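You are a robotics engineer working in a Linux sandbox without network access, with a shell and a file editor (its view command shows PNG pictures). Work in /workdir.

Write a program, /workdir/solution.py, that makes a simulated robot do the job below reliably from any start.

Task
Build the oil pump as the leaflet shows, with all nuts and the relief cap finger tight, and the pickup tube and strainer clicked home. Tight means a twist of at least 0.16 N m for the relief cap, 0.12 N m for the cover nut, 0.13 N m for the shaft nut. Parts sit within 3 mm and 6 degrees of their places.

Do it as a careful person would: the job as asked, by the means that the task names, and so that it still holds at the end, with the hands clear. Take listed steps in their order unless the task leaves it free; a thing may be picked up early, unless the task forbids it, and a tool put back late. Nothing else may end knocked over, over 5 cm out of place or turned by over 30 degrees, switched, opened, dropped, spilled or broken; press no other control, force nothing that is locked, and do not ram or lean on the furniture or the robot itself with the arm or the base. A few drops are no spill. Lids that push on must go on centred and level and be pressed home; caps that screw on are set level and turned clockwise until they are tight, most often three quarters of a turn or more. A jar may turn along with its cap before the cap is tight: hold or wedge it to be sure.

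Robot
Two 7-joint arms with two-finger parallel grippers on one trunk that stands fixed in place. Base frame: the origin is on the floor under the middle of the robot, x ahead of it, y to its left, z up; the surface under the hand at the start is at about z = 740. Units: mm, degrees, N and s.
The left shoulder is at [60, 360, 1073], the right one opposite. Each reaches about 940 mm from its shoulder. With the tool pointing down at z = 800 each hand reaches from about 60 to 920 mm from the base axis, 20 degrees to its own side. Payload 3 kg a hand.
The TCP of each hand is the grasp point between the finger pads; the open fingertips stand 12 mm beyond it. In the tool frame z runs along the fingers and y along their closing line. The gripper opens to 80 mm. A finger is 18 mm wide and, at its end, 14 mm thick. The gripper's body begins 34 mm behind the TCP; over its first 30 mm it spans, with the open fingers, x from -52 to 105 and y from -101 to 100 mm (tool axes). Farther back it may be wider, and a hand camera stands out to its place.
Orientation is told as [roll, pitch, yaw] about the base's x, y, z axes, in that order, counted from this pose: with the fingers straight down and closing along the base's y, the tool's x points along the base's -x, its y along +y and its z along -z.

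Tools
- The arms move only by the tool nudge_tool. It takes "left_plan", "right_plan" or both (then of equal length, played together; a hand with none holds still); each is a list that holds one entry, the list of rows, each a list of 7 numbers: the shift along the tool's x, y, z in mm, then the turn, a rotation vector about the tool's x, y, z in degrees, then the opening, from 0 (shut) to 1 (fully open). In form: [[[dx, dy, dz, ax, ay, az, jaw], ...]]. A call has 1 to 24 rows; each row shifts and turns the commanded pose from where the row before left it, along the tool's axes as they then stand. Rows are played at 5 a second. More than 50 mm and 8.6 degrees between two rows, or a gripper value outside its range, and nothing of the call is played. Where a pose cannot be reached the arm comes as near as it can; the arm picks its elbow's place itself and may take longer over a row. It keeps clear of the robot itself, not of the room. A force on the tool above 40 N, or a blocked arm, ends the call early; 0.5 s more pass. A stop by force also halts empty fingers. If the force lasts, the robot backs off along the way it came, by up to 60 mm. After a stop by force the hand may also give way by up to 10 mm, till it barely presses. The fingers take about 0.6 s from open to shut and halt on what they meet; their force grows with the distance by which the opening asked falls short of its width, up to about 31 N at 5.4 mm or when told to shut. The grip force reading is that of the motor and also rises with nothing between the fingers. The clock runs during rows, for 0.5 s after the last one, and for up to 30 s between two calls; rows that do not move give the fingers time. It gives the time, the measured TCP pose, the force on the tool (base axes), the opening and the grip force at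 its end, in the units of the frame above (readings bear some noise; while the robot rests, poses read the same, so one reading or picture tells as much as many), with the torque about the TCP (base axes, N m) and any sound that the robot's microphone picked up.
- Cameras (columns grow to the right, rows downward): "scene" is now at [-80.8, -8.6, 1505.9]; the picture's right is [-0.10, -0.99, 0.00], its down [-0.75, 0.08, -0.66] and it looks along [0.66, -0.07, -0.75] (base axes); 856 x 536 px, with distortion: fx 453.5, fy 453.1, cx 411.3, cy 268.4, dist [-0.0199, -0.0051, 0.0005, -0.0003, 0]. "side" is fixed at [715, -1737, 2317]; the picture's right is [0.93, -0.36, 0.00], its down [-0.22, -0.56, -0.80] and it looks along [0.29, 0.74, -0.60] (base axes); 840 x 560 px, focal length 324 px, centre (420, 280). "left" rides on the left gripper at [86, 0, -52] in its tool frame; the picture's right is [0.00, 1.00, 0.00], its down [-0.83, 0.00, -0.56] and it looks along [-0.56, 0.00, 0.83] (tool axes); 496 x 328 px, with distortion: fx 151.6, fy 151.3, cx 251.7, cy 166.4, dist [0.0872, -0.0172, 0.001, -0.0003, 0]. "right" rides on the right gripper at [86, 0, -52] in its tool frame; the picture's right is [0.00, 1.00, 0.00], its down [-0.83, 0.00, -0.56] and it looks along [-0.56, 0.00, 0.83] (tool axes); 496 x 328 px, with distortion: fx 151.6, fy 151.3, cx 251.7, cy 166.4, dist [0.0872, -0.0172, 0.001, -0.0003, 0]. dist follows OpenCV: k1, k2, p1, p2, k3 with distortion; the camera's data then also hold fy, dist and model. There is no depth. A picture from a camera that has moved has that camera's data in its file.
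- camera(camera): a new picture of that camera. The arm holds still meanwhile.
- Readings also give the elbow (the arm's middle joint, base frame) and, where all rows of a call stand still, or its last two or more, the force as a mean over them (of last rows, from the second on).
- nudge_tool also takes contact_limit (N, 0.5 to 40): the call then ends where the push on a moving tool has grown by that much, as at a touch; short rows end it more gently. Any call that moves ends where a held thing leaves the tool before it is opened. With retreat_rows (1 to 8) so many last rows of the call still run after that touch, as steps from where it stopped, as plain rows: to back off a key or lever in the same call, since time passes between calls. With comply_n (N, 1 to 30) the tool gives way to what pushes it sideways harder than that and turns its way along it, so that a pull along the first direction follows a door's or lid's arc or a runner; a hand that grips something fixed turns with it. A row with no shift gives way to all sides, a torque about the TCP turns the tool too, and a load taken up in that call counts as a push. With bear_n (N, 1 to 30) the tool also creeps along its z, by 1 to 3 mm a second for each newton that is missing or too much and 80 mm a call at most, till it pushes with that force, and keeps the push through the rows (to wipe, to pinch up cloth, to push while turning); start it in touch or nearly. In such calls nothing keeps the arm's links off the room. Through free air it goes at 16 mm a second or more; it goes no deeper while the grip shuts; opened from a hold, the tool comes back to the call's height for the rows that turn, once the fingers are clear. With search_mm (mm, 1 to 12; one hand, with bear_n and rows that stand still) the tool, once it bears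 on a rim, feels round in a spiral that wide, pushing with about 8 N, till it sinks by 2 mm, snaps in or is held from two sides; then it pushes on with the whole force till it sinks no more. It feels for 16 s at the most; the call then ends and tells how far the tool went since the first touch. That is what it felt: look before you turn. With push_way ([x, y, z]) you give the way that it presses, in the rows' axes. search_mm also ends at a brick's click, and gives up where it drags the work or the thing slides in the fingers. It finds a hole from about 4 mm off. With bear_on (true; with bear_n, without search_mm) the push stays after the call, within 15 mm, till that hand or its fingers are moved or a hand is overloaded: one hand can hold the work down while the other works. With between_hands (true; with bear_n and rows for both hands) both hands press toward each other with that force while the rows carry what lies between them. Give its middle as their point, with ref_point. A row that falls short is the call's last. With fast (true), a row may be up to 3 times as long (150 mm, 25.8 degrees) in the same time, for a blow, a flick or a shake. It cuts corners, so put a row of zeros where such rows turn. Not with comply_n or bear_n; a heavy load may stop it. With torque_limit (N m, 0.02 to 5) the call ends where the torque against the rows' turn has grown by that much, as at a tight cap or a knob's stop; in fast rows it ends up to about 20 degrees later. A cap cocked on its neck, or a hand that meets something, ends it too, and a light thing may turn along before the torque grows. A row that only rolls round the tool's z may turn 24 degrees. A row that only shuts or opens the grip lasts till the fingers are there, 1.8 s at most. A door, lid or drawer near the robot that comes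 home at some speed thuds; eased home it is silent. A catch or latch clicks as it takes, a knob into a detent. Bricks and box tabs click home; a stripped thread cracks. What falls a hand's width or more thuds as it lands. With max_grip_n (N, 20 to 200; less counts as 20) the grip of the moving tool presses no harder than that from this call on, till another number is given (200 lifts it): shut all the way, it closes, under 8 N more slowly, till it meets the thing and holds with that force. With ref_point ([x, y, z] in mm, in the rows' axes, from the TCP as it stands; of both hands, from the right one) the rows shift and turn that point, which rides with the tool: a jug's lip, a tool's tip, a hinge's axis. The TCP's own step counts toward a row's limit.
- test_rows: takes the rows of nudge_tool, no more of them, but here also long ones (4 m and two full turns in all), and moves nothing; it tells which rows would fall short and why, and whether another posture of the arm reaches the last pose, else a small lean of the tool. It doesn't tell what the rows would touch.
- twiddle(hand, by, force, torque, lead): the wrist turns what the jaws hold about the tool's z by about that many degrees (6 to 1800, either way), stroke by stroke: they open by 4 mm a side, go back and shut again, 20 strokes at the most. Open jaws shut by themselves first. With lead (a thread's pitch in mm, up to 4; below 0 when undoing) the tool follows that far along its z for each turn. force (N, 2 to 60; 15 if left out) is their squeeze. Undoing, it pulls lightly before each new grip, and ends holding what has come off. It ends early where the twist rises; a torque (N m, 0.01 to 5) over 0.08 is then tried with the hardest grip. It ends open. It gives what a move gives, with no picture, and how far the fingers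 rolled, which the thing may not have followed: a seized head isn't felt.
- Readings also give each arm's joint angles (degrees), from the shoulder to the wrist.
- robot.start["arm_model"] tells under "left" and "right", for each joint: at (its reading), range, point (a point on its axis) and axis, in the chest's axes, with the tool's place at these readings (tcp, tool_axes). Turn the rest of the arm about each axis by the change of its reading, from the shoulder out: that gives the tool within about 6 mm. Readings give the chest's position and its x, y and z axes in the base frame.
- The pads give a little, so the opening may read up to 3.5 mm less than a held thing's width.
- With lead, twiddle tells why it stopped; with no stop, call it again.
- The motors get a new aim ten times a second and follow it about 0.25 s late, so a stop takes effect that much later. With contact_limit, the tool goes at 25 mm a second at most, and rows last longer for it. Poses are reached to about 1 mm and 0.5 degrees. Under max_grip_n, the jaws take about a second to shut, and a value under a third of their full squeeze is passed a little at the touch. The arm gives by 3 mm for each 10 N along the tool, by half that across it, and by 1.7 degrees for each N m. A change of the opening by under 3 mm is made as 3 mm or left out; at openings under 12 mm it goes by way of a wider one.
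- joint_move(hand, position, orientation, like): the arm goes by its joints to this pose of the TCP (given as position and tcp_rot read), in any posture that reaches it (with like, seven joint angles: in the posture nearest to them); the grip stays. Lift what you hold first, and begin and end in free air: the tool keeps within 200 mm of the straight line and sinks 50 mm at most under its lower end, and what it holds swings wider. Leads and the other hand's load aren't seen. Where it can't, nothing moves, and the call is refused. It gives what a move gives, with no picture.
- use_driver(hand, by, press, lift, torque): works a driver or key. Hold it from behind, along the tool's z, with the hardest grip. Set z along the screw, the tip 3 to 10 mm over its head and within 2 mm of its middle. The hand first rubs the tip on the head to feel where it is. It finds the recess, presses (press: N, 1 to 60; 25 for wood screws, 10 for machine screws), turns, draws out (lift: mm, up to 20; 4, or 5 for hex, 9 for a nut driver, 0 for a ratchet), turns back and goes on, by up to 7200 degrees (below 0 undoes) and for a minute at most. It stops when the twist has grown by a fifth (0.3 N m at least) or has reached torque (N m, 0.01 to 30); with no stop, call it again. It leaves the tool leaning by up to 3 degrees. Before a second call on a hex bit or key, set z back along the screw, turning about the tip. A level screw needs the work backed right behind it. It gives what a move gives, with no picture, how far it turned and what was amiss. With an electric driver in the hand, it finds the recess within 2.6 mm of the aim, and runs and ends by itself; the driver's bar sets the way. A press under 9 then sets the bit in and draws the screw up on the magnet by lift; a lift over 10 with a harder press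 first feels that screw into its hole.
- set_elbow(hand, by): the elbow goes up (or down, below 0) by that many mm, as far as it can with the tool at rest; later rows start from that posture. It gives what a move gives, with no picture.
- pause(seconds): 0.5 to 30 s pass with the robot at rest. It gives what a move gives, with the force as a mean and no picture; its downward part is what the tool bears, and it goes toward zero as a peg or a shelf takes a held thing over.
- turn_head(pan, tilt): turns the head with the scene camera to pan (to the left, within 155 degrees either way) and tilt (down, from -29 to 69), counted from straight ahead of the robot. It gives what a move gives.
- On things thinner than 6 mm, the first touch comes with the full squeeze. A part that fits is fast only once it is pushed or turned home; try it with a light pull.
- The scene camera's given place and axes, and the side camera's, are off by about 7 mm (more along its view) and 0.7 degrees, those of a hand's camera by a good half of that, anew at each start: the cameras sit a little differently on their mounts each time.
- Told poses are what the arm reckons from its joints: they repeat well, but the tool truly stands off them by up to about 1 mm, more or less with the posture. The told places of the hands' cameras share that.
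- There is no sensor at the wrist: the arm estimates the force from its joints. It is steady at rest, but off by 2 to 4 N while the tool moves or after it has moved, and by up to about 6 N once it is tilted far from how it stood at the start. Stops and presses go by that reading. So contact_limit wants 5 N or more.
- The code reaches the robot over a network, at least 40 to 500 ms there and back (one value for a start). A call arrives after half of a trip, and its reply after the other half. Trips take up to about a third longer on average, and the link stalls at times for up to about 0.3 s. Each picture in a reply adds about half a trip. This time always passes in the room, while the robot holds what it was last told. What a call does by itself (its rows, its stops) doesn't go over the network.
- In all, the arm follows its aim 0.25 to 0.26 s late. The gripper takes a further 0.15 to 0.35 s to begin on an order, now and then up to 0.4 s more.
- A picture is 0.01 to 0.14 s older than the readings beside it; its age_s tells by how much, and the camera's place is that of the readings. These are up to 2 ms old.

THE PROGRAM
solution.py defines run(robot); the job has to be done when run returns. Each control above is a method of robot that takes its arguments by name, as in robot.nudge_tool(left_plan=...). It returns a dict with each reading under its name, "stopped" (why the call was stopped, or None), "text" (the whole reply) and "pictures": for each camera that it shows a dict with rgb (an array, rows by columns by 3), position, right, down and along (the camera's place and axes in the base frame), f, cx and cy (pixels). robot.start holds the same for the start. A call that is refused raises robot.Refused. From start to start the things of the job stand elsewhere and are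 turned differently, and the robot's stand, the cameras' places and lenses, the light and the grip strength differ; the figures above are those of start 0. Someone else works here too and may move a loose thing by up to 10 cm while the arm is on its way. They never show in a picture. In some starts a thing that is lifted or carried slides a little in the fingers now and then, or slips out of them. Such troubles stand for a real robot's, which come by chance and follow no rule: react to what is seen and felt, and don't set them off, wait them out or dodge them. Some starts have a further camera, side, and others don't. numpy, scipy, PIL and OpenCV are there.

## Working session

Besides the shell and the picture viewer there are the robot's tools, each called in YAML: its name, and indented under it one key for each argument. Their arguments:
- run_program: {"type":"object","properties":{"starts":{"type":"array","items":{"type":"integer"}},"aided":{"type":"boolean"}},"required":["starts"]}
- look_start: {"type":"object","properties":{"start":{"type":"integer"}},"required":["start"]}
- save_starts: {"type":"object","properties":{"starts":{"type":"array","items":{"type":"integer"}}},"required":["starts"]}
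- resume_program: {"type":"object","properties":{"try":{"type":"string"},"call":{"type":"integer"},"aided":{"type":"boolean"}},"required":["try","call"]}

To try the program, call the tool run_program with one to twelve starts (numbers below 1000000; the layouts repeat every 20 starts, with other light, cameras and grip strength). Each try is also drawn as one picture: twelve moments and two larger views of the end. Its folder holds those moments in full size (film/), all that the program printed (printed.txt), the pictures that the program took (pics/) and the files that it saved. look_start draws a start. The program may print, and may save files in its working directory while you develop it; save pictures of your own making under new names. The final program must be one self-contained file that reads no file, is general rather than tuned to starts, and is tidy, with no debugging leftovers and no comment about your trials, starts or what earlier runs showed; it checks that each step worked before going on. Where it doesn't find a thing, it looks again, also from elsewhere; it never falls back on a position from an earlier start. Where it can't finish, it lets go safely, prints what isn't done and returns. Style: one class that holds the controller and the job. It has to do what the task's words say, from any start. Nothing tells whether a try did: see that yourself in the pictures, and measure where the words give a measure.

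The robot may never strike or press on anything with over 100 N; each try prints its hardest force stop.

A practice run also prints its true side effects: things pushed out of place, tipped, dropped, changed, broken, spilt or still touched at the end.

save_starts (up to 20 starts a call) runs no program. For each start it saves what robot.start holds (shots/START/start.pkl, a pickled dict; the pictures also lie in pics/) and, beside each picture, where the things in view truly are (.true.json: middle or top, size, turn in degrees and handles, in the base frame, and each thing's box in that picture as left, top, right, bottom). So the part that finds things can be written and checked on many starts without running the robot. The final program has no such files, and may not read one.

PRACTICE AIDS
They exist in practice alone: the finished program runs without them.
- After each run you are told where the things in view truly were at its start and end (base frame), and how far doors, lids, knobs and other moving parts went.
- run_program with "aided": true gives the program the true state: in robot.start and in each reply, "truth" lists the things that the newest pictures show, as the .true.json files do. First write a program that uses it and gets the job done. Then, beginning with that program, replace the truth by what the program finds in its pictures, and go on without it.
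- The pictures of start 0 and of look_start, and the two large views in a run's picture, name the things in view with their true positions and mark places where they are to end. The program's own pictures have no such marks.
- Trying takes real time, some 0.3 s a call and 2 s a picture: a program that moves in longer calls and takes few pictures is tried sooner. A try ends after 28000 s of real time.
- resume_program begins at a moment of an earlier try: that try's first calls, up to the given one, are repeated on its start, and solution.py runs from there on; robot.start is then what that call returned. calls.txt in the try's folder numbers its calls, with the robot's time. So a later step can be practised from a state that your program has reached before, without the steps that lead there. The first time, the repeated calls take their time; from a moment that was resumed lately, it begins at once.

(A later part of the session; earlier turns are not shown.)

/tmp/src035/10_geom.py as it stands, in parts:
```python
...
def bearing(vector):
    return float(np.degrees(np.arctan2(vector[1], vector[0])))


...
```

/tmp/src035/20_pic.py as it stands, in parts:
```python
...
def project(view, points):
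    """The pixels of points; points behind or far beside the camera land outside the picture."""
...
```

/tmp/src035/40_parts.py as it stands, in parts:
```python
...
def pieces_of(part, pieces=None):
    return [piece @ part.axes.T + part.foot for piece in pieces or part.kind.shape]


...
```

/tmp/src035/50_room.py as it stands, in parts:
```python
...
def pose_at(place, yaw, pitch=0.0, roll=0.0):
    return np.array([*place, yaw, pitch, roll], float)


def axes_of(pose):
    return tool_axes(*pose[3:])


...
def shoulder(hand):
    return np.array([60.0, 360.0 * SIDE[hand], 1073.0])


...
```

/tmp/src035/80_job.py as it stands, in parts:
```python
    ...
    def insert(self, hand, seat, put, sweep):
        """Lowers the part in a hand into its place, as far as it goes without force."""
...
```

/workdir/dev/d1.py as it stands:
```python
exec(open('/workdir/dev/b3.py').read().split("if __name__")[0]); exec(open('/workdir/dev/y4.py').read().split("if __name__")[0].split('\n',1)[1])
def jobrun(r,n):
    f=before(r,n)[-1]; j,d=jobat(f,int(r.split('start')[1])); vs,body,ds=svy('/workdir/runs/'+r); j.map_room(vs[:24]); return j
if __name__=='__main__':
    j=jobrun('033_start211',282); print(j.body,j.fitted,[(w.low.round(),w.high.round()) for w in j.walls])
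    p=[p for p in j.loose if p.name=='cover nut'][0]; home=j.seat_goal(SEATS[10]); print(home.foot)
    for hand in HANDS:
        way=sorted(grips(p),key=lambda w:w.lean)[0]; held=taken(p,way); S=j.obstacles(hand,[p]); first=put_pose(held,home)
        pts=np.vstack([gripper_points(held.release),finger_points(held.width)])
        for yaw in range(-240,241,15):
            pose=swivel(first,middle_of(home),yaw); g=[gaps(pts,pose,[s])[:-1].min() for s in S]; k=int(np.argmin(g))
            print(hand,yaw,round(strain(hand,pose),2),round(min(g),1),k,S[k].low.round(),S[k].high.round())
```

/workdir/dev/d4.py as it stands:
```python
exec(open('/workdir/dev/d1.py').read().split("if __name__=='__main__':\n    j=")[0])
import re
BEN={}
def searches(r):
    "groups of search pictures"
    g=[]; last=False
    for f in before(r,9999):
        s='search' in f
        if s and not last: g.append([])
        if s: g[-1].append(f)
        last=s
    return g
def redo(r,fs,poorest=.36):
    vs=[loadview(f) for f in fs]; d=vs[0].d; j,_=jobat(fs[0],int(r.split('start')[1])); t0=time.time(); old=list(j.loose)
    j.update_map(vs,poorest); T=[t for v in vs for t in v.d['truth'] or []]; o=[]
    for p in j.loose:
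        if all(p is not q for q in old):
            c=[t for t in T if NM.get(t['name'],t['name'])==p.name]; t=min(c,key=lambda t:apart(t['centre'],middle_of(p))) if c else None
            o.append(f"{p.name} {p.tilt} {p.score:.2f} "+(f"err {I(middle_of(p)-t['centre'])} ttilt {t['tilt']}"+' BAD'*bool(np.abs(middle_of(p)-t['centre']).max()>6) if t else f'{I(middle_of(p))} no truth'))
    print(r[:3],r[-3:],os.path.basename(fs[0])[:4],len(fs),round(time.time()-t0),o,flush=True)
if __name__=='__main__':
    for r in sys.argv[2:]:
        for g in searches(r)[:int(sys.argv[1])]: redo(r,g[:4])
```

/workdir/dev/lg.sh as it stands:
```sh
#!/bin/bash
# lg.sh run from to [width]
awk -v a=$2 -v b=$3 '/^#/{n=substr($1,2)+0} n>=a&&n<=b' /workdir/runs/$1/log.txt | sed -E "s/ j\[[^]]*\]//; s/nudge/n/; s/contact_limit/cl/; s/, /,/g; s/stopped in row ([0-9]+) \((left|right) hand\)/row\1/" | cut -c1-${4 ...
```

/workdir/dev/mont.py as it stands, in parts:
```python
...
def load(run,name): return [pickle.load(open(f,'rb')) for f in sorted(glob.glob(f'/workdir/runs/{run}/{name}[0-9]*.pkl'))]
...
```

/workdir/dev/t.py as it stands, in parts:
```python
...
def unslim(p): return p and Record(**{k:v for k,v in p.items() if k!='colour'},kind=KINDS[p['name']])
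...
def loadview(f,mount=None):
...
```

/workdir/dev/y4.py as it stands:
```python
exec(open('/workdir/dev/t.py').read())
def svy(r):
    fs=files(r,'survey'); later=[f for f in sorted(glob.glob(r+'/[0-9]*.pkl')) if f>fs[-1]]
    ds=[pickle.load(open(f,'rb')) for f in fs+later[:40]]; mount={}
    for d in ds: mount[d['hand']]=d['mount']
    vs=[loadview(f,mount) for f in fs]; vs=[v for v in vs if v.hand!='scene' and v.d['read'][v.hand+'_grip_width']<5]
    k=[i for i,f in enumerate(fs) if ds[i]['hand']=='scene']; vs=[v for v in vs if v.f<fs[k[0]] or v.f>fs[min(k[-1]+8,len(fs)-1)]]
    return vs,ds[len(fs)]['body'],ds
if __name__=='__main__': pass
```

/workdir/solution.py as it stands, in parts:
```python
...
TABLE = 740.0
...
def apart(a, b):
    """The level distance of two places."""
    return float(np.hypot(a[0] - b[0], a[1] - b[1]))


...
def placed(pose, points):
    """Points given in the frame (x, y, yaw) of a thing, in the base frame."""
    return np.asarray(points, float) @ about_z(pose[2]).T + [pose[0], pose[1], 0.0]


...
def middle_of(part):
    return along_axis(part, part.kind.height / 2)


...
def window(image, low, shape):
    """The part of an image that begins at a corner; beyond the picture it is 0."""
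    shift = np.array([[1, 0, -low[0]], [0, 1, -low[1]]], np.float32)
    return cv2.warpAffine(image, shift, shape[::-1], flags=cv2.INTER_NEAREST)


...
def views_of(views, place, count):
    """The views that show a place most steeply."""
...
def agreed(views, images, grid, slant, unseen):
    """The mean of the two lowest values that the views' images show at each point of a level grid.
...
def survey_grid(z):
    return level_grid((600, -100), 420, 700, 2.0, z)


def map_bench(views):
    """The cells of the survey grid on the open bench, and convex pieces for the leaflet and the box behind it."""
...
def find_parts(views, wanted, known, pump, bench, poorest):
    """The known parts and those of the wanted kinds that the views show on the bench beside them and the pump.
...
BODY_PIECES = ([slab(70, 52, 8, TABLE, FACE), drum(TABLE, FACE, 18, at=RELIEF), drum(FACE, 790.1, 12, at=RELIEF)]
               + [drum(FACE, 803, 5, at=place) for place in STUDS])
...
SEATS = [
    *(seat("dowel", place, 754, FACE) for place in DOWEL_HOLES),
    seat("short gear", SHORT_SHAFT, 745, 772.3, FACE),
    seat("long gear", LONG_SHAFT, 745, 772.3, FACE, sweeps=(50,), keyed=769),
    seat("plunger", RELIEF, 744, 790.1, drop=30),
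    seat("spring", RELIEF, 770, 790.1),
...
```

```bash
cd /workdir && grep -E "^#(716|769|771|772|787) " runs/036_start319/log.txt | cut -c1-420; python - <<'E'
import pickle,glob
s=pickle.load(open(sorted(glob.glob('/workdir/shots/*/start.pkl'))[0],'rb'))
m=s['arm_model']['right']
print(m if not isinstance(m,dict) else {k:(v if k!='joints' else [(j['range'],j['at']) for j in v]) for k,v in m.items()})
E
cat > dev/h1.py <<'E'
exec(open('/workdir/dev/d4.py').read().split("if __name__=='__main__':\n    for r")[0])
ims=[]
for f in sys.argv[1:]:
    v=loadview(f); h=v.d['held']; h=unslim(h); k=3
    im=cv2.resize(np.clip(v.rgb*1.3,0,255).astype(np.uint8),None,fx=k,fy=k,interpolation=cv2.INTER_CUBIC)
    for pc in pieces_of(h): cv2.polylines(im,[cv2.convexHull((project(v,pc@v.tool.T+v.tcp)*k+1).astype(np.int32))],True,(255,0,255),1)
    ims.append(im[250:750,500:1000])
while len(ims)%3: ims.append(ims[0]*0)
cv2.imwrite('v/a.png',np.vstack([np.hstack(ims[i:i+3]) for i in range(0,len(ims),3)])[...,::-1])
E
python dev/h1.py runs/036_start319/*held_tube.pkl runs/036_start31[2-5]/*held_tube.pkl
```

```text
#716 t1584.5 nudge16 r [669.7, -96.8, 913.8] [0.0, -36.9, 108.3] F[0.0, 0.0, -1.5] M0.01 w51.6 g27 j[-23, 43, 46, 100, 9, 49, -99]   
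#769 t1709.1 nudge11 r [665.3, -95.4, 914.6] [-0.1, -57.5, 8.1] F[0.7, -1.2, -0.1] M0.27 w52.2 g27 j[73, 47, -52, 129, -2, -32, 44]   
#771 t1710.2 nudge6 r [665.6, -95.6, 910.1] [-0.2, -57.4, 8.1] F[0.5, -0.5, 0.2] M0.22 w52.2 g27 j[72, 47, -51, 128, -1, -32, 43] {'contact_limit': 7}  ['right hand out of reach, approached as far as the arm can: row 2 (row 2: joint 6 at its end (1 is at the shoulder); short by 4.0 mm and 0.0 degrees)']
#772 t1711.6 nudge21 r [665.6, -95.3, 906.2] [-0.2, -57.4, 8.1] F[2.2, -0.4, 0.4] M0.09 w52.2 g27 j[70, 46, -47, 128, 2, -33, 38] {'contact_limit': 7}  ['right hand out of reach, approached as far as the arm can: row 4 (row 4: joint 6 at its end (1 is at the shoulder); short by 4.0 mm and 0.0 degrees)']
#787 t1782.4 nudge1 r [664.5, -93.4, 876.3] [-2.3, -56.7, 8.8] F[3.7, -2.8, 0.5] M0.32 w52.2 g27 j[75, 55, -54, 126, -4, -32, 52]   ['right hand out of reach, approached as far as the arm can: row 1 (row 1: joint 6 at its end (1 is at the shoulder); short by 4.0 mm and 0.0 degrees)']
{'at': [1.87, -3.95, 0.13, 125.44, 0.0, 58.52, 1.98], 'range': [[-164.0, 164.0], [-99.0, 99.0], [-164.0, 164.0], [6.0, 174.0], [-164.0, 164.0], [-33.0, 179.0], [-209.0, 119.0]], 'point': [[60.0, -360.0, 0.0], [60.0, -360.0, 0.0], [38.2, -360.7, 315.2], [120.5, -357.8, 320.9], [490.8, -344.9, 190.7], [490.8, -344.9, 190.7], [578.7, -341.8, 83.7]], 'axis': [[0.0, 0.0, 1.0], [-0.0327, 0.9995, 0.0], [-0.0689, -0.0023, 0.9976], [-0.035, 0.9994, -0.0002], [0.8522, 0.0297, -0.5224], [-0.035, 0.9994, -0.0001], [-0.0001, -0.0001, -1.0]], 'slides': [False, False, False, False, False, False, False], 'tcp': [578.7, -341.9, -16.3], 'tool_axes': [[-1.0, -0.0004, 0.0001], [-0.0004, 1.0, -0.0001], [-0.0001, -0.0001, -1.0]]}
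```

View /workdir/v/a.png

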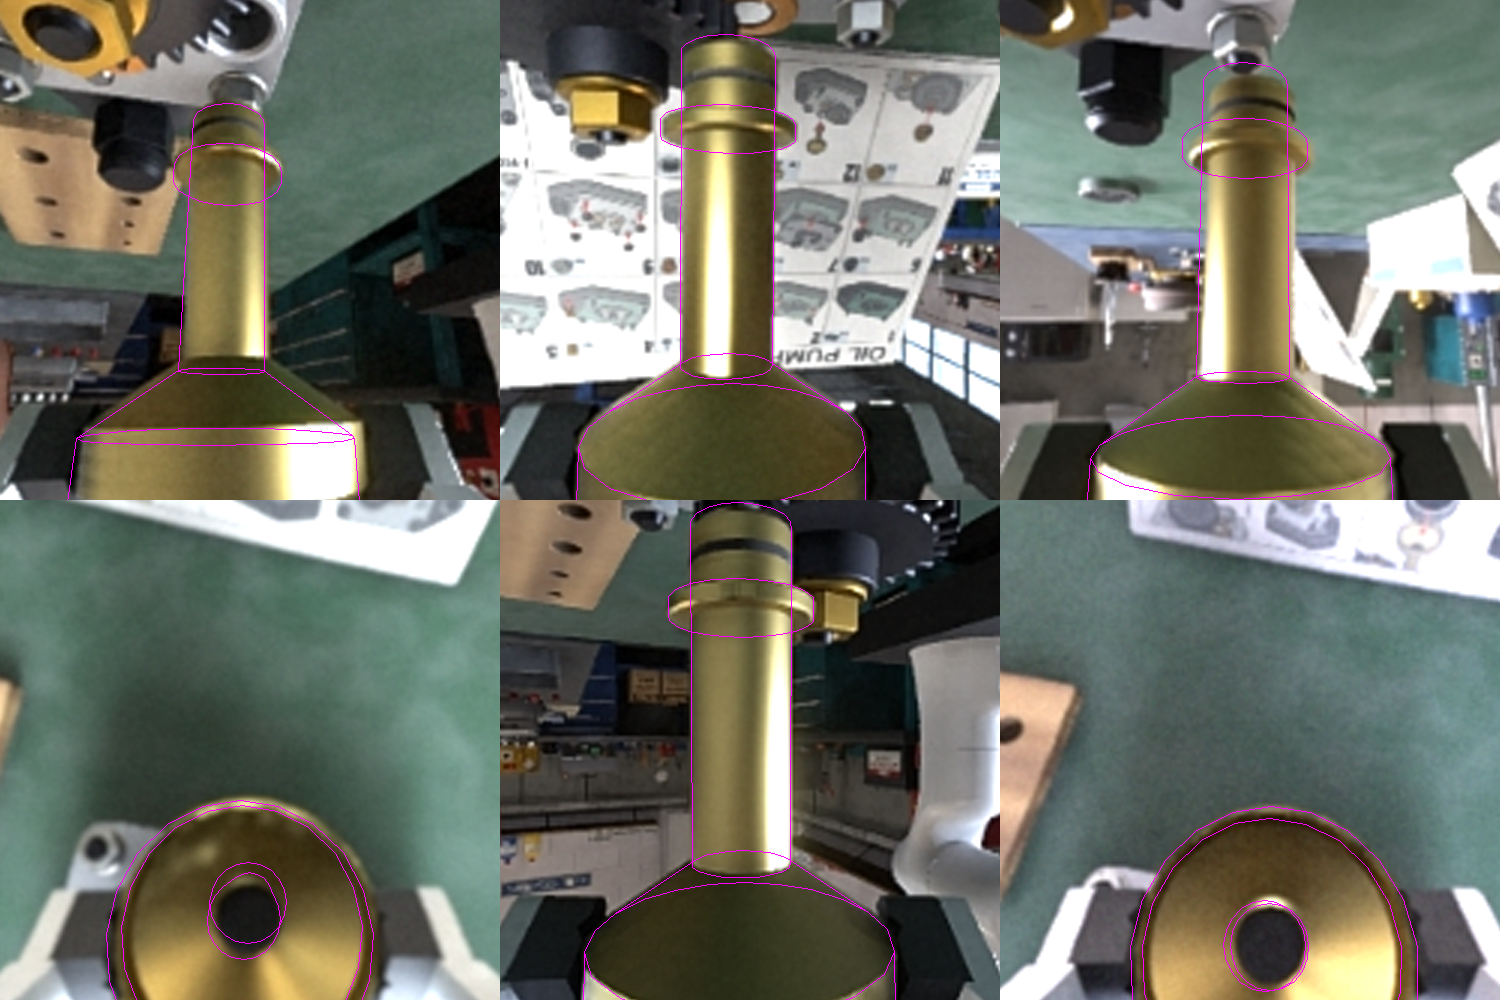

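```bash
cd /workdir && cat > dev/j6.py <<'E'
import re,glob,ast,sys,numpy as np
sys.path.insert(0,'/workdir'); from solution import *
rows=[]
for r in sorted(glob.glob('/workdir/runs/03[346]_start*')):
    for l in open(r+'/log.txt'):
        m=re.match(r'#(\d+) t\S+ \S+ ([lr]) (\[.*?\]) (\[.*?\]) .* j(\[.*?\])',l)
        if not m: continue
        h='left' if m[2]=='l' else 'right'; P=ast.literal_eval(m[3]); R=ast.literal_eval(m[4]); J=ast.literal_eval(m[5])
        pose=pose_at(P,R[2],R[1],R[0]); f=axes_of(pose)[:,2]; out=pose[:3]-207*f-shoulder(h)
        side,ahead=np.linalg.norm(np.cross(out,f))-88,out@f; d=np.hypot(side,ahead)
        b=bearing([ahead,side])-np.degrees(np.arccos(np.clip((393**2+d*d-327**2)/(2*393*d),-1,1)))-12
        rows.append((b,J[5],J[4],r[-3:],m[1],re.findall(r'joint \d at its end',l)))
a=np.array([r[:3] for r in rows])
for lo in range(-50,20,5):
    k=(a[:,0]>=lo)&(a[:,0]<lo+5)
    if k.any(): print(lo,k.sum(),np.percentile(a[k,1],[0,50,100]),sorted({r[3] for r,q in zip(rows,k) if q})[:8])
import collections; print(collections.Counter((r[3],r[5][0],int(r[0]//5*5)) for r in rows if r[5]))
E
python dev/j6.py
for r in runs/03[346]_start*; do awk -v r=${r: -3} '/> FIT tube/{f=1} /> DONE tube/{f=0} f&&/nudge1 /&&w>0&&/g0 /&&!p{print r,"rel",z,s; p=1} f&&/snap/{s="snap"} f&&/held_tube/{w=1} f&&/^#/{z=$7} f&&/proud/{print r,$0,s}' $r/log.txt | tr '\n' ' '; echo; done
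```

```text
-50 2 [33. 33. 33.] ['339']
-45 2 [32. 32. 32.] ['204']
-40 8 [22.  30.5 34. ] ['204', '205', '219', '319', '339']
-35 23 [-33. -32.  29.] ['205', '219', '319']
-30 3 [17. 19. 19.] ['204']
-25 19 [-23. -21.  49.] ['204', '207', '217', '227']
-20 45 [-21. -16.  63.] ['207', '208', '217', '227', '327']
-15 38 [-14.  14.  26.] ['206', '208', '209', '210', '218', '331']
-10 62 [-9.  43.5 60. ] ['201', '206', '208', '210', '211', '212', '215', '218']
-5 118 [-33.   8.  61.] ['205', '207', '208', '209', '211', '212', '213', '215']
0 191 [-33.   6.  49.] ['201', '204', '205', '207', '208', '209', '211', '212']
5 239 [-32.   9.  48.] ['200', '201', '202', '203', '204', '205', '207', '208']
10 947 [ 9. 15. 62.] ['200', '201', '202', '203', '204', '205', '206', '207']
15 1567 [-32.  18.  69.] ['200', '201', '202', '203', '204', '205', '206', '207']
Counter({('319', 'joint 6 at its end', -35): 13})
200 rel 869.8] snap 200 > proud -0.3 snap 
201 rel 871.2] snap 201 > proud 0.4 snap 

203 rel 870.8] snap 203 > proud 0.5 snap 
204 rel 872.2] snap 204 > proud 0.5 snap 
205 rel 870.9] snap 205 > proud 0.9 snap 
206 rel 870.4] snap 206 > proud 0.3 snap 

208 rel 872.6] snap 208 > proud 0.6 snap 
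209 rel 871.7] snap 209 > proud 1.1 snap 
210 rel 870.9] snap 210 > proud 0.1 snap 


207 rel 870.5] snap 207 > proud 0.3 snap 
211 rel 869.9] snap 211 > proud 0.5 snap 
212 rel 876.2] snap 212 > proud 0.7 snap 
213 rel 869.2] snap 213 > proud 0.7 snap 
214 rel 869.5] snap 214 > proud 0.3 snap 
215 rel 870.1] snap 215 > proud 0.2 snap 
216 rel 869.8] snap 216 > proud 0.9 snap 
217 rel 871.3] snap 217 > proud 0.3 snap 
218 rel 871.3] snap 218 > proud 0.8 snap 
219 rel 871.4] snap 219 > proud 0.6 snap 
227 rel 871.7] snap 227 > proud 0.3 snap 
312 rel 871.4] snap 312 > proud 0.8 snap 
313 rel 870.1] snap 313 > proud 0.3 snap 
314 rel 869.3] snap 314 > proud 0.8 snap 
315 rel 870.2] snap 315 > proud 1.0 snap 
316 rel 872.3] snap 316 > proud 0.6 snap 
317 rel 871.1] snap 317 > proud 0.9 snap 
318 rel 870.6] snap 318 > proud -0.3 snap 
319 rel 878.4]  319 > proud -5.3  319 > proud 1.8  
321 rel 872.6] snap 321 > proud 1.0 snap 
327 rel 872.5] snap 327 > proud 0.4 snap 
331 rel 870.5] snap 331 > proud 0.8 snap 
339 rel 872.2] snap 339 > proud 0.9 snap 
```

```bash
cd /workdir && cat > dev/tb.py <<'E'
import re,glob,ast,sys
name=sys.argv[1]
for r in sorted(glob.glob('/workdir/runs/03[46]_start*')):
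    on=False; o=[]; put=None
    for l in open(r+'/log.txt'):
        if l.startswith('> FIT'): fit=name in l
        if l.startswith('> plan') and fit: put=ast.literal_eval(re.findall(r'\[.*?\]',l)[1])
        if 'held_'+name in l: on=True; o.append(f'p{put[4]}'); continue
        if on and l.startswith('> feel'): o.append('FEEL')
        m=re.match(r'#(\d+) t\S+ \S+ ([lr]) (\[.*?\]) (\[.*?\]) F(\[.*?\])',l)
        if on and m:
            if ' g0 ' in l: on=False; continue
            o.append(f"{ast.literal_eval(m[3])[2]-put[2]:.0f}/{ast.literal_eval(m[5])[2]:.0f}"+'*'*('snap' in l))
    print(r[-3:],' '.join(o))
E
python dev/tb.py tube; python dev/tb.py strainer
```

```text
202 
207 p-37 20/1 16/0 FEEL 1/2 1/1 1/6 1/11 1/15 -0/19* -0/2
211 p-42 20/-1 1/1 1/3 0/6 0/9 0/12 0/14 -0/16 -1/17* -1/0
212 p-47 20/-3 8/-2 FEEL 7/5 7/1 7/3 6/7 6/11 5/14* 5/3
213 p47 20/-0 10/-0 FEEL -0/6 0/3 -0/6 -0/10 -1/14 -1/17 -2/16* -2/2
214 p-57 20/-0 16/-1 FEEL 1/2 1/2 1/7 1/13 0/19 -0/22* -0/1
215 p57 21/-2 2/-0 1/4 1/8 1/14 -0/16* 0/0
216 p-37 21/-0 9/-0 FEEL -0/9 -0/12 -0/15 -0/18 -1/20* -1/9
217 p47 21/-1 2/1 2/6 1/12 1/16 0/19* 0/2
218 p-37 21/-0 11/-1 FEEL 2/8 1/13 1/16 0/19* 0/6
219 p-37 20/-2 2/-2 2/2 2/6 2/10 2/14 2/16 0/20* 0/-2
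227 p-37 20/0 18/2 FEEL 3/3 3/5 2/8 2/12 2/17 1/20* 1/7
312 p-47 21/-0 12/-1 FEEL 2/0 2/1 2/5 2/8 2/12 2/16 0/16* 0/1
313 p47 21/-2 1/0 1/4 0/8 0/12 -0/16 -0/18 -1/21* -1/2
314 p-57 19/-1 1/1 0/6 0/12 0/18 -1/22* -1/-0
315 p57 20/-0 2/2 2/6 2/11 1/15 1/18 0/21* 0/3
316 p-37 22/-2 3/-0 2/4 2/8 2/12 2/14 1/20* 1/-0
317 p47 22/-2 2/0 2/5 1/10 1/15 0/18* 0/-3
318 p-37 21/-2 1/-3 1/1 1/5 1/9 1/12 -0/15* -0/1
319 p-37 20/0 18/0 FEEL 17/7 17/1 FEEL 16/8 16/1 FEEL 11/10 11/2 11/6 11/11 11/15 10/19 10/22 10/25 9/27 7/29 7/32 7/1 p-57 40/0 36/0 FEEL 32/0 32/0 FEEL 27/-0 27/-0 FEEL 22/0 22/1 FEEL 17/0 17/0 FEEL 13/4 13/4 10/1 9/2 7/0 7/0 6/0 6/1
321 p-42 23/-4 3/-2 3/2 3/7 3/11 3/16 2/16* 2/-2
327 p-37 22/0 3/1 3/5 3/11 3/16 2/18* 2/3
331 p-42 21/-2 2/0 2/3 2/5 2/8 2/11 1/14 1/15 1/17 -0/20* -0/0
339 p-37 21/-0 4/0 FEEL 3/5 3/1 3/4 3/8 2/15 1/16* 1/3
202 
207 p0 14/3 4/2 FEEL 2/2 2/2 2/7 2/12 2/16 1/18 0/22 -0/25* -0/4
211 p0 15/-1 8/0 FEEL 2/1 2/-1 2/3 2/6 2/10 2/13 2/17 2/20 1/22 -1/24* -1/0
212 p0 14/1 2/1 2/5 2/10 1/13 1/17 1/20 -0/22* -0/-0
213 p0 13/0 8/-0 FEEL 2/2 2/1 2/4 2/8 2/12 2/15 1/17 1/20 0/23 -1/25* -1/2
214 p0 14/1 2/3 2/6 2/11 2/15 2/18 0/19 -1/22* -1/2
215 p0 14/-1 2/0 2/3 2/6 2/10 2/14 2/18 2/21 0/22* 0/1
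216 p0 13/-2 1/-1 1/2 1/6 1/10 1/13 1/17 0/19 -1/21* -1/-1
217 p0 13/2 2/-0 2/4 2/8 2/12 2/15 1/15* 1/1
218 p0 13/1 2/0 2/4 2/8 2/12 2/16 2/19 -0/17* -0/1
219 p0 14/-0 2/0 2/3 2/7 2/11 2/14 1/16 1/19 1/22 -1/25* -1/-0
227 p0 13/0 3/3 FEEL 2/1 2/2 2/6 2/11 2/15 2/19 2/22 1/24* 1/1
312 p0 16/4 4/5 4/9 4/14 4/17 4/22 2/22* 2/4
313 p0 13/-1 1/0 1/3 1/6 1/8 1/12 1/15 1/19 0/21* 0/-0
314 p0 15/-0 3/-0 3/4 3/7 3/10 2/15 2/20 2/22* 2/0
315 p0 14/-1 7/-0 FEEL 1/-0 1/-0 1/4 1/7 1/11 1/15 0/19 -0/22* -0/0
316 p0 14/0 9/1 FEEL 2/0 2/-0 2/4 2/7 2/11 2/15 2/19 1/21 1/23 0/25* 0/1
317 p0 14/-1 3/2 2/4 2/9 2/13 2/17 -0/18* -0/-1
318 p0 13/-1 2/-1 2/2 2/5 2/8 2/13 2/17 0/20* 0/-0
319 p0 13/0 2/2 2/5 2/9 1/12 1/16 1/20 0/19* 0/1
321 p0 13/-2 2/-0 1/3 1/6 1/10 1/14 1/18 -0/21* -0/-2
327 p0 15/0 3/1 3/5 3/9 3/13 3/17 2/19* 2/0
331 p0 13/-1 2/0 2/3 2/7 2/10 2/13 2/16 -0/19* -0/0
339 p0 13/1 2/2 2/5 2/9 2/13 2/16 2/20 0/20* 0/1
```

```bash
cd /workdir && cat dev/d5.py | cut -c1-260; grep -n "def jobat\|def jobrun\|def before\|def loadview" -A8 dev/d1.py | cut -c1-220 | head -50; dev/lg.sh 036_start313 632 650 130 | cut -c1-140
```

```text
exec(open('/workdir/dev/d4.py').read().split("if __name__=='__main__':\n    for r")[0])
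def pl(j,p):
    t0=time.time(); q=j.next_move(p); print(p.name,p.tilt,p.floor,q and (q.hand,q.direct,q.rough,round(q.cost,1),I(q.pick),I(q.put),q.sweep,q.goal.tilt),round(time.time()-t0,1),flush=True)
if __name__=='__main__':
  for r,k in (('033_start202',1),('032_start174',0)):
    fs=searches(r)[k][:4]; vs=[loadview(f) for f in fs]; j,_=jobat(fs[0],int(r[-3:])); j.update_map(vs,.36); print(j.loose[-1].score,middle_of(j.loose[-1])); pl(j,j.loose[-1])
  j=jobrun('033_start211',282); j.fitted=10; j.loose=[p for p in j.loose if p.name!='bush']; pl(j,[p for p in j.loose if p.name=='cover nut'][0])
2:def jobrun(r,n):
3-    f=before(r,n)[-1]; j,d=jobat(f,int(r.split('start')[1])); vs,body,ds=svy('/workdir/runs/'+r); j.map_room(vs[:24]); return j
4-if __name__=='__main__':
5-    j=jobrun('033_start211',282); print(j.body,j.fitted,[(w.low.round(),w.high.round()) for w in j.walls])
6-    p=[p for p in j.loose if p.name=='cover nut'][0]; home=j.seat_goal(SEATS[10]); print(home.foot)
7-    for hand in HANDS:
8-        way=sorted(grips(p),key=lambda w:w.lean)[0]; held=taken(p,way); S=j.obstacles(hand,[p]); first=put_pose(held,home)
9-        pts=np.vstack([gripper_points(held.release),finger_points(held.width)])
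10-        for yaw in range(-240,241,15):
#632 camera right hover_shaft-nut
#633 t1314.0 n5 r [497.2,-292.3,758.6] [0.3,0.4,125.2] F[0.4,0.1,0.2] M-0.05 w42.4 g0 {'cl': 8}  
#634 t1315.7 n1 r [497.2,-292.2,758.7] [0.3,0.4,125.2] F[0.7,0.2,0.4] M-0.03 w18.1 g43   
#635 t1318.0 n8 r [544.9,-102.6,858.4] [0.4,0.1,169.8] F[-0.6,0.8,-0.6] M-0.06 w17.8 g43   
#636 camera right body
> across [131,-65,858] True
> body [610.0,27.9,269.9] [-0.6,1.5,-360.9]
#637 t1319.6 n4 r [611.8,45.4,873.5] [0.3,-0.4,-160.2] F[-0.4,0.7,-0.4] M-0.11 w17.8 g42   
#638 t1320.6 n2 r [611.6,45.9,866.9] [0.2,-0.3,-160.3] F[0.3,1.3,0.0] M-0.09 w17.8 g43 {'cl': 7}  
#639 t1322.1 n6 r [611.7,46.6,862.9] [0.2,-0.3,-160.3] F[1.5,2.2,0.3] M-0.06 w18.1 g43 {'cl': 7} row4: touch ["stopped in row 4 (r
> feel
#640 t1339.3 n3 r [613.1,48.1,861.6] [0.0,-1.2,-161.9] F[-2.8,-0.7,11.4] M-0.2 w17.8 g43 {'bear_n': 10,'search_mm': 3.5,'push_way'
#641 t1340.8 n3 r [613.3,48.2,861.5] [0.0,-1.3,-162.0] F[-0.3,0.4,0.2] M-0.18 w17.8 g43 {'cl': 7} row3: touch ["stopped in row 3 (
> feel
#642 t1358.0 n3 r [611.6,46.1,860.8] [-0.9,-0.9,-163.7] F[7.4,7.3,4.8] M-0.09 w18.1 g43 {'bear_n': 10,'search_mm': 3.5,'push_way':
#643 t1359.4 n2 r [611.8,46.3,860.8] [-0.8,-0.9,-163.7] F[0.5,0.8,-0.3] M-0.07 w18.1 g43 {'cl': 7} row2: touch ["stopped in row 2 
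#644 t1364.5 n21 r [609.5,48.0,860.0] [-0.1,0.1,-39.9] F[-5.9,1.0,6.3] M-0.01 w18.1 g43   
#645 t1371.2 n22 r [610.2,46.3,859.6] [0.2,0.1,-40.2] F[-0.2,3.5,2.6] M-0.05 w17.8 g43 {'torque_limit': 0.6}  
#646 t1377.7 n22 r [610.9,46.1,858.6] [0.0,0.3,-40.0] F[0.3,3.5,2.4] M-0.14 w18.1 g43 {'torque_limit': 0.6}  
#647 t1383.9 n22 r [610.4,46.4,857.1] [0.1,0.4,-40.3] F[0.9,1.9,-0.3] M-0.07 w18.1 g43 {'torque_limit': 0.6}  
#648 t1390.1 n22 r [611.0,45.9,856.4] [0.1,0.1,-40.0] F[1.2,1.0,0.5] M-0.09 w18.1 g43 {'torque_limit': 0.6}  
#649 t1396.3 n22 r [610.9,46.0,855.2] [0.0,0.2,-40.4] F[0.3,0.2,-0.6] M-0.02 w18.1 g43 {'torque_limit': 0.6}  
#650 t1402.5 n22 r [610.6,45.8,854.5] [0.0,0.2,-40.1] F[0.0,1.8,0.4] M-0.08 w18.1 g43 {'torque_limit': 0.6}  
```

```bash
cd /workdir && cat >> dev/j6.py <<'E'
for r in rows:
    if r[0]<-22 and not (r[3]=='319' and int(r[4])>760): print(round(r[0]),r[1:5],end='; ')
E
python dev/j6.py | tail -1; grep -E "^#(70[0-9]) " runs/036_start339/log.txt | head -0; for x in "036_start339 712 722" ; do dev/lg.sh $x 120 | cut -c1-130; done
```

```text
-26 (17, -127, '204', '550'); -25 (16, -125, '204', '551'); -26 (19, -128, '204', '553'); -26 (19, -128, '204', '554'); -38 (28, -139, '204', '716'); -44 (32, -147, '204', '718'); -44 (32, -147, '204', '719'); -34 (29, -131, '205', '285'); -37 (33, -135, '205', '287'); -37 (33, -135, '205', '288'); -57 (35, -156, '202', '234'); -59 (40, -157, '202', '236'); -58 (40, -157, '202', '237'); -52 (43, -146, '217', '132'); -54 (52, -150, '217', '134'); -54 (51, -150, '217', '135'); -23 (-23, -16, '217', '137'); -23 (-23, -16, '217', '138'); -33 (18, -135, '219', '719'); -38 (22, -142, '219', '721'); -38 (22, -142, '219', '722'); -34 (27, -132, '319', '712'); -39 (34, -138, '319', '714'); -39 (33, -137, '319',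 '715'); -39 (25, -140, '339', '732'); -45 (33, -145, '339', '734'); -45 (33, -145, '339', '735'); #712 t1814.6 n1 r [705.0,-187.2,842.1] [0.2,-58.1,89.9] F[-0.6,1.9,-0.5] M0.07 w0.0 g35   
#713 t1815.7 n1 r [705.7,-198.9,849.3] [0.2,-58.1,89.9] F[-1.9,2.3,-1.1] M-0.11 w0.0 g35   
#714 t1819.6 n15 r [341.3,-561.5,999.1] [0.4,-0.1,0.0] F[1.8,1.8,0.7] M-0.09 w0.0 g35   
#715 t1821.7 joint0 r [340.7,-560.4,1000.2] [-0.3,-0.2,0.1] F[0.0,2.3,-2.0] M-0.04 w0.0 g35 {'position': [340.0,-560.0,1
> DONE shaft nut
> FIT tube 16
#716 t1827.5 n14 r [628.5,-154.7,830.0] [-0.1,0.2,-4.6] F[-0.9,1.0,1.1] M-0.02 w76.6 g0   
#717 camera right nadir_tube
> inspect tube 0.65 [-2.0,0.4,0.0] 
> plan right RELAY 0.5 [596,-153,771,-7,-5,0] [505,-200,771,180,-5,0] 0
#718 t1831.3 n3 r [595.4,-153.6,823.2] [0.1,-5.0,-6.9] F[-0.3,0.1,-0.3] M0.06 w76.6 g0   
#719 camera right hover_tube
#720 t1835.0 n11 r [595.5,-152.7,771.3] [0.1,-5.0,-6.9] F[-0.3,2.1,1.5] M-0.11 w76.6 g0 {'cl': 8}  
#721 t1837.0 n1 r [595.4,-152.7,771.4] [0.1,-5.0,-6.9] F[-0.4,1.9,1.4] M-0.12 w51.9 g44   
#722 t1842.8 n24 r [509.3,-198.2,793.2] [0.0,-5.2,172.0] F[-0.5,2.8,-0.3] M-0.01 w51.9 g44   
```

```bash
cd /workdir && cat > dev/trk.py <<'E'
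import sys,glob,pickle,os
last=None
for f in sorted(glob.glob(f'/workdir/runs/{sys.argv[1]}/*.pkl'))[:int(sys.argv[3]) if len(sys.argv)>3 else 999]:
    d=pickle.load(open(f,'rb'))
    for t in d['truth'] or []:
        if sys.argv[2] in t['name']:
            s=([round(x) for x in t['centre']],t['tilt'])
            if s!=last: print(os.path.basename(f),s,d['read']['clock'])
            last=s; lf=f
E
python dev/trk.py 036_start331 short 70; dev/lg.sh 036_start331 108 117 130 | cut -c1-130; python - <<'E'
import re
L=open('/workdir/runs/035_start301/calls.txt').read().splitlines(); print(len(L)); 
E
ls runs/035_start301/pics | sed -n '60,110p' | tr '\n' ' '
```

```text
0003_survey.pkl ([567, -114, 773], 0) 4.6
0116_nadir_short-gear.pkl ([527, -43, 759], 114) 237.7
0143_nadir_short-gear.pkl ([447, -323, 761], 90) 299.1
0155_nadir_short-gear.pkl ([448, -321, 773], 0) 329.6
0161_body.pkl ([591, -154, 827], 0) 338.0
0173_nadir_long-gear.pkl ([684, -109, 778], 0) 361.0
#108 t224.6 n17 r [681.0,-147.2,795.0] [0.0,0.2,22.2] F[0.4,0.1,0.6] M-0.02 w9.0 g32 {'cl': 7} row17: touch ["stopped in row 17 (r
#109 t225.8 n1 r [681.1,-147.8,794.6] [0.0,0.2,22.2] F[-0.4,-0.7,0.5] M-0.13 w16.6 g0   
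#110 t226.8 n2 r [682.0,-146.8,820.4] [0.0,0.2,22.3] F[0.2,0.6,-0.6] M-0.01 w16.6 g0   
#111 t228.1 n1 r [682.0,-146.8,820.6] [0.0,0.2,22.2] F[0.1,0.4,-0.6] M-0.01 w0.0 g25   
#112 t230.6 n9 r [682.4,-146.8,807.7] [0.0,0.2,22.3] F[0.2,-1.3,0.7] M0.13 w0.0 g25 {'cl': 7} row9: touch ["stopped in row 9 (righ
> proud -0.6
#113 t231.6 n2 r [682.3,-147.0,822.3] [0.1,0.2,22.2] F[0.8,-0.3,-0.9] M-0.03 w0.0 g25   
> DONE dowel
> FIT short gear 2
#114 t236.3 n12 r [557.9,-50.3,838.3] [0.4,0.1,100.1] F[0.3,-1.2,0.9] M-0.03 w35.8 g0   
#115 t237.7 set_e0 r [558.2,-50.5,838.3] [0.4,0.1,100.1] F[-1.2,-0.4,0.1] M-0.17 w35.8 g0 {'by': 100}  ['right hand out of reach,a
#116 camera right nadir_short-gear
#117 t239.8 n6 r [558.1,-51.2,883.2] [0.4,0.2,100.0] F[0.0,-1.0,-0.3] M-0.12 w35.8 g0   
> FIT short gear 2
824
070_left.png 072_left.json 072_left.png 076_right.json 076_right.png 079_right.json 079_right.png 082_right.json 082_right.png 085_right.json 085_right.png 087_right.json 087_right.png 089_right.json 089_right.png 094_left.json 094_left.png 096_left.json 096_left.png 101_left.json 101_left.png 116_right.json 116_right.png 119_right.json 119_right.png 123_right.json 123_right.png 135_right.json 135_right.png 138_right.json 138_right.png 140_right.json 140_right.png 142_right.json 142_right.png 144_right.json 144_right.png 147_right.json 147_right.png 149_right.json 149_right.png 151_right.json 151_right.png 153_right.json 153_right.png 155_right.json 155_right.png 157_right.json 157_right.png 159_right.json 159_right.png 
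```

```bash
cd /workdir && sed -n 110,215p runs/035_start301/calls.txt | grep camera | awk '{printf "%s ",$1}'; python - <<'E'
import cv2,numpy as np,glob
fs=[f for f in sorted(glob.glob('/workdir/runs/035_start301/pics/*.png')) if 116<=int(f.split('/')[-1][:3])<=185][:16]
ims=[]
for f in fs:
    im=cv2.resize(cv2.imread(f),(372,246)); cv2.putText(im,f.split('/')[-1],(4,16),0,.5,(0,255,255),1); ims.append(im)
cv2.imwrite('/workdir/v/a.png',np.vstack([np.hstack(ims[i:i+4]) for i in range(0,16,4)]))
E
```

```text
110 112 114 116 118 120 122 124 126 128 130 132 134 136 138 140 143 145 147 149 151 153 155 157 159 161 163 165 167 169 182 187 189 191 193 195 197 208 210 
```

View /workdir/v/a.png

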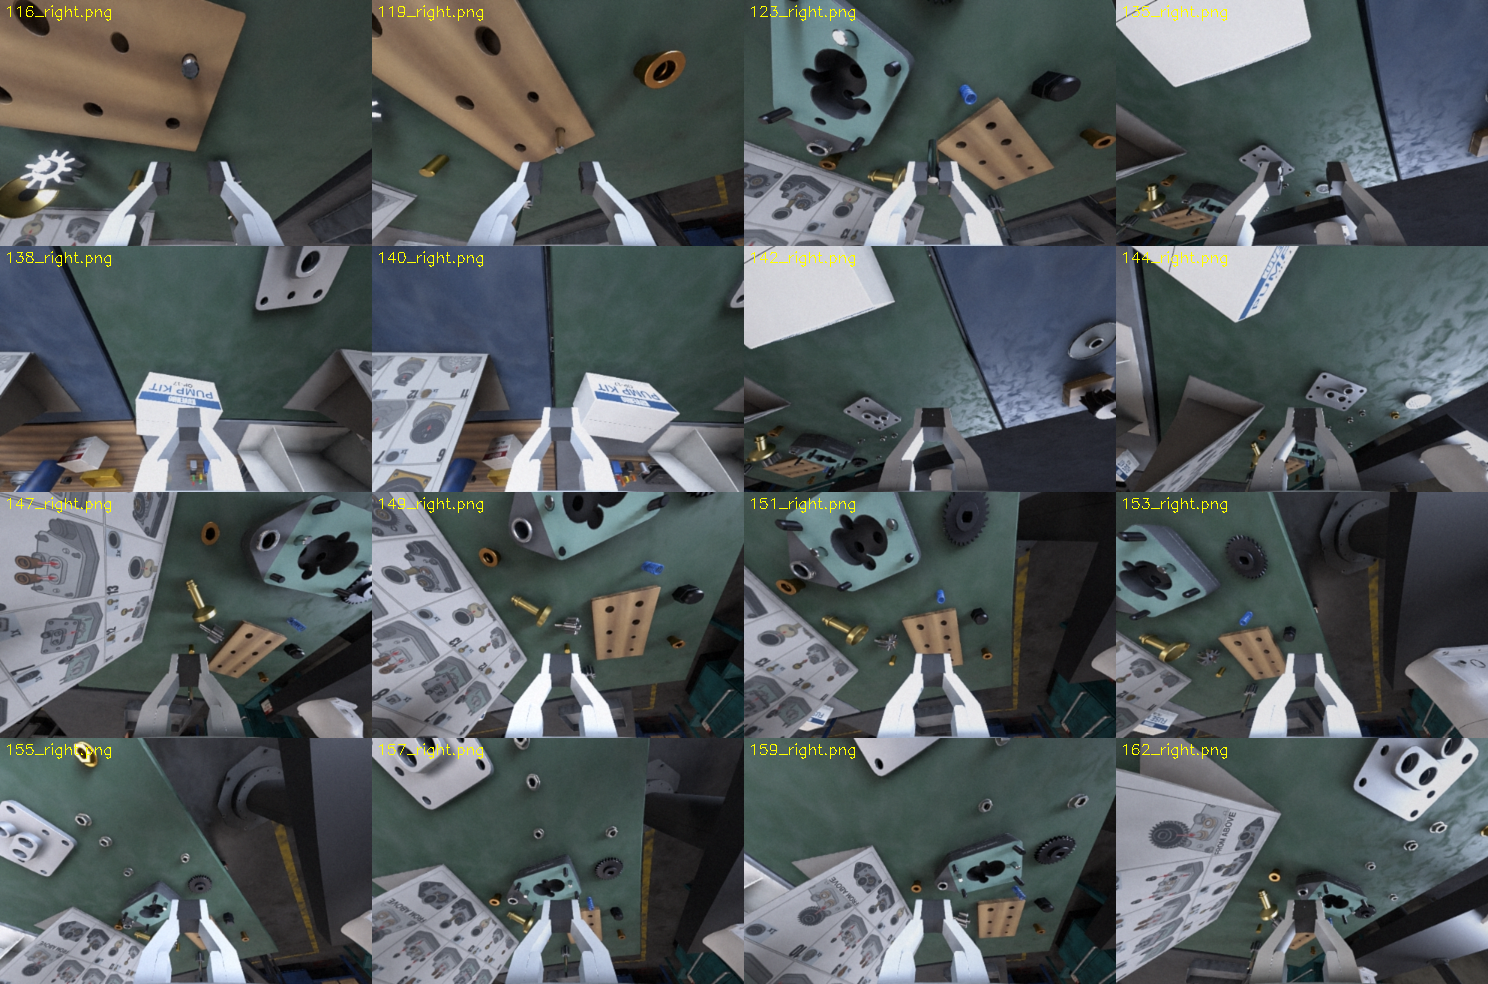

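```bash
cd /workdir && cat > dev/z5.py <<'E'
exec(open('/workdir/dev/y4.py').read().split("if __name__")[0])
import solution as S
r='/workdir/runs/'+sys.argv[1]; name=sys.argv[2]
vs,body,ds=svy(r); bench,walls=map_bench(vs); old=S.candidates; seen=[]
def cand(spot,n,fallen,rack):
    for p in old(spot,n,fallen,rack):
        if n==name and p.score>.15: print(n,fallen,np.rint(middle_of(p)),p.tilt,round(p.score,2),'rad',round(float(spot.radius)),'views',len(spot.views),[round(apart(v.place,spot.place)/(v.place[2]-spot.place[2]),2) for v in spot.views]); seen.append((p,spot))
        yield p
S.candidates=cand
f=S.find_parts(vs,['rack']+[s.name for s in SEATS],[],[placed(body,p) for p in BODY_PIECES],bench,.22)
print([(p.name,np.rint(middle_of(p)).tolist(),round(p.score,2)) for p in f if p.name==name])
ims=[]
for p,spot in sorted(seen,key=lambda a:-a[0].score)[:40]:
    if any(apart(middle_of(p),q)<30 for q,_ in ims) or any(apart(middle_of(p),middle_of(q))<25 and q.name!=name for q in f): continue
    row=[]
    for v in (spot.views*6)[:6]:
        lo=project(v,middle_of(p)).astype(int)-35; im=cv2.resize(np.clip(window(v.rgb,lo,(70,70))*1.3,0,255).astype(np.uint8),(210,210),interpolation=cv2.INTER_CUBIC)
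        for pc in pieces_of(p): cv2.polylines(im,[cv2.convexHull(((project(v,pc)-lo)*3+1).astype(np.int32))],True,(255,0,255),1)
        row.append(im)
    ims.append((middle_of(p),np.hstack(row)))
cv2.imwrite('v/a.png',np.vstack([i for _,i in ims[:3]])[...,::-1])
E
python dev/z5.py 036_start331 "short gear" | sort -u | head -30
```

```text
[('short gear', [891.0, -504.0, 773.0], 0.26)]
short gear False [ 440. -480.  773.] 0 0.39 rad 25 views 4 [np.float64(0.31), np.float64(0.61), np.float64(0.63), np.float64(0.82)]
short gear False [ 471. -129.  773.] 0 0.16 rad 9 views 6 [np.float64(0.33), np.float64(0.57), np.float64(0.81), np.float64(0.95), np.float64(1.21), np.float64(1.24)]
short gear False [ 568. -311.  773.] 0 0.32 rad 30 views 6 [np.float64(0.47), np.float64(0.5), np.float64(0.65), np.float64(0.67), np.float64(0.92), np.float64(1.21)]
short gear False [ 891. -504.  773.] 0 0.26 rad 8 views 1 [np.float64(0.94)]
short gear False [434.  94. 773.] 0 0.31 rad 11 views 4 [np.float64(0.44), np.float64(0.57), np.float64(0.79), np.float64(0.87)]
short gear False [437. 214. 773.] 0 0.49 rad 9 views 6 [np.float64(0.07), np.float64(0.64), np.float64(0.99), np.float64(1.01), np.float64(1.18), np.float64(1.19)]
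short gear True [ 946. -472.  772.] 31 0.18 rad 8 views 1 [np.float64(0.94)]
short gear True [841. 463. 759.] 113 0.18 rad 17 views 1 [np.float64(0.5)]
```

View /workdir/v/a.png

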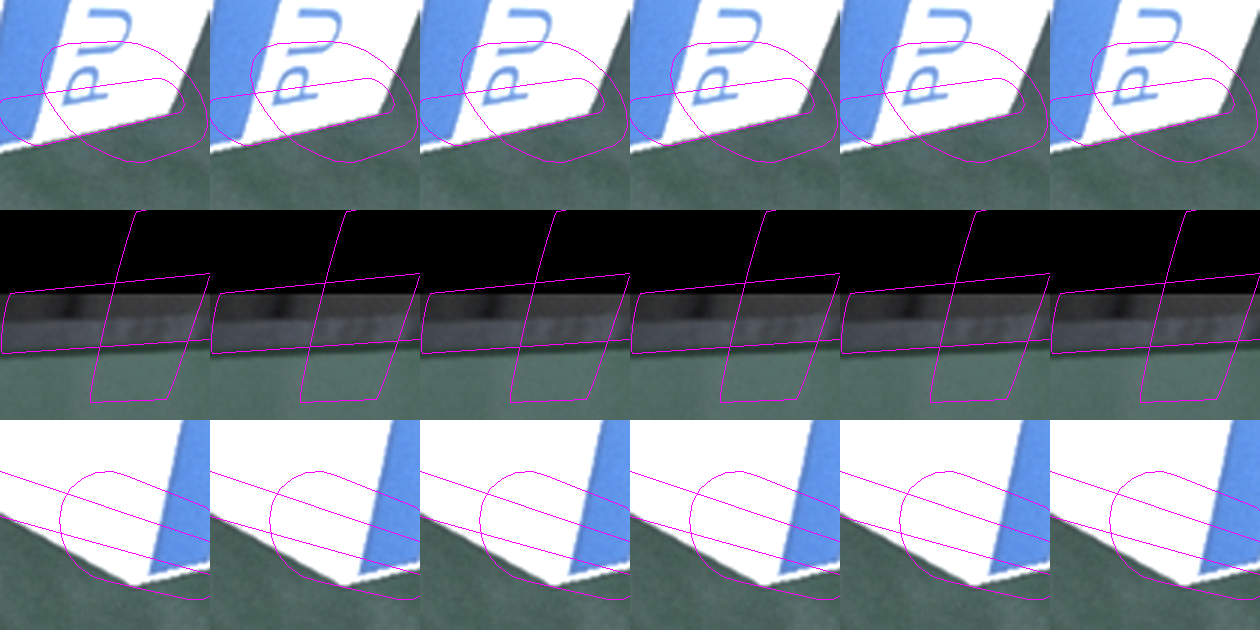

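```bash
cd /workdir && cat > dev/z6.py <<'E'
exec(open('/workdir/dev/y4.py').read().split("if __name__")[0])
import solution as S
r='/workdir/runs/'+sys.argv[1]; at=np.array([float(sys.argv[2]),float(sys.argv[3]),765])
vs,body,ds=svy(r); bench,walls=map_bench(vs); old=S.spots
def sp(views,colour,b):
    for s in old(views,colour,b):
        if apart(s.place,at)<50: print(colour,s.place.round(),s.radius,len(s.views))
        yield s
    if colour=='grey':
        sl=[agreed(views,[v.maps['grey'] for v in views],survey_grid(TABLE+h),55,0) for h in (6,20,32,45)]
        i,k=int((at[0]-180)/2),int((at[1]+800)/2); c=lambda a:cv2.resize((a[i-30:i+30,k-30:k+30]*255).astype(np.uint8),(210,210),interpolation=0)
        top=np.hstack([c(a) for a in sl+[np.max(sl,0),b*1.]]); row=[]
        for v in (views_of(views,at,6)*6)[:6]:
            lo=project(v,at).astype(int)-35; row.append(cv2.resize(np.clip(window(v.rgb,lo,(70,70))*1.3,0,255).astype(np.uint8),(210,210),interpolation=cv2.INTER_CUBIC))
        cv2.imwrite('v/a.png',np.vstack([np.dstack([top]*3),np.hstack(row)])[...,::-1])
S.spots=sp
f=S.find_parts(vs,['rack']+[s.name for s in SEATS],[],[placed(body,p) for p in BODY_PIECES],bench,.22)
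print([(p.name,np.rint(middle_of(p)).tolist(),round(p.score,2)) for p in f if apart(p.foot,at)<70])
E
python dev/z6.py 036_start331 567 -114
```

```text
[]
```

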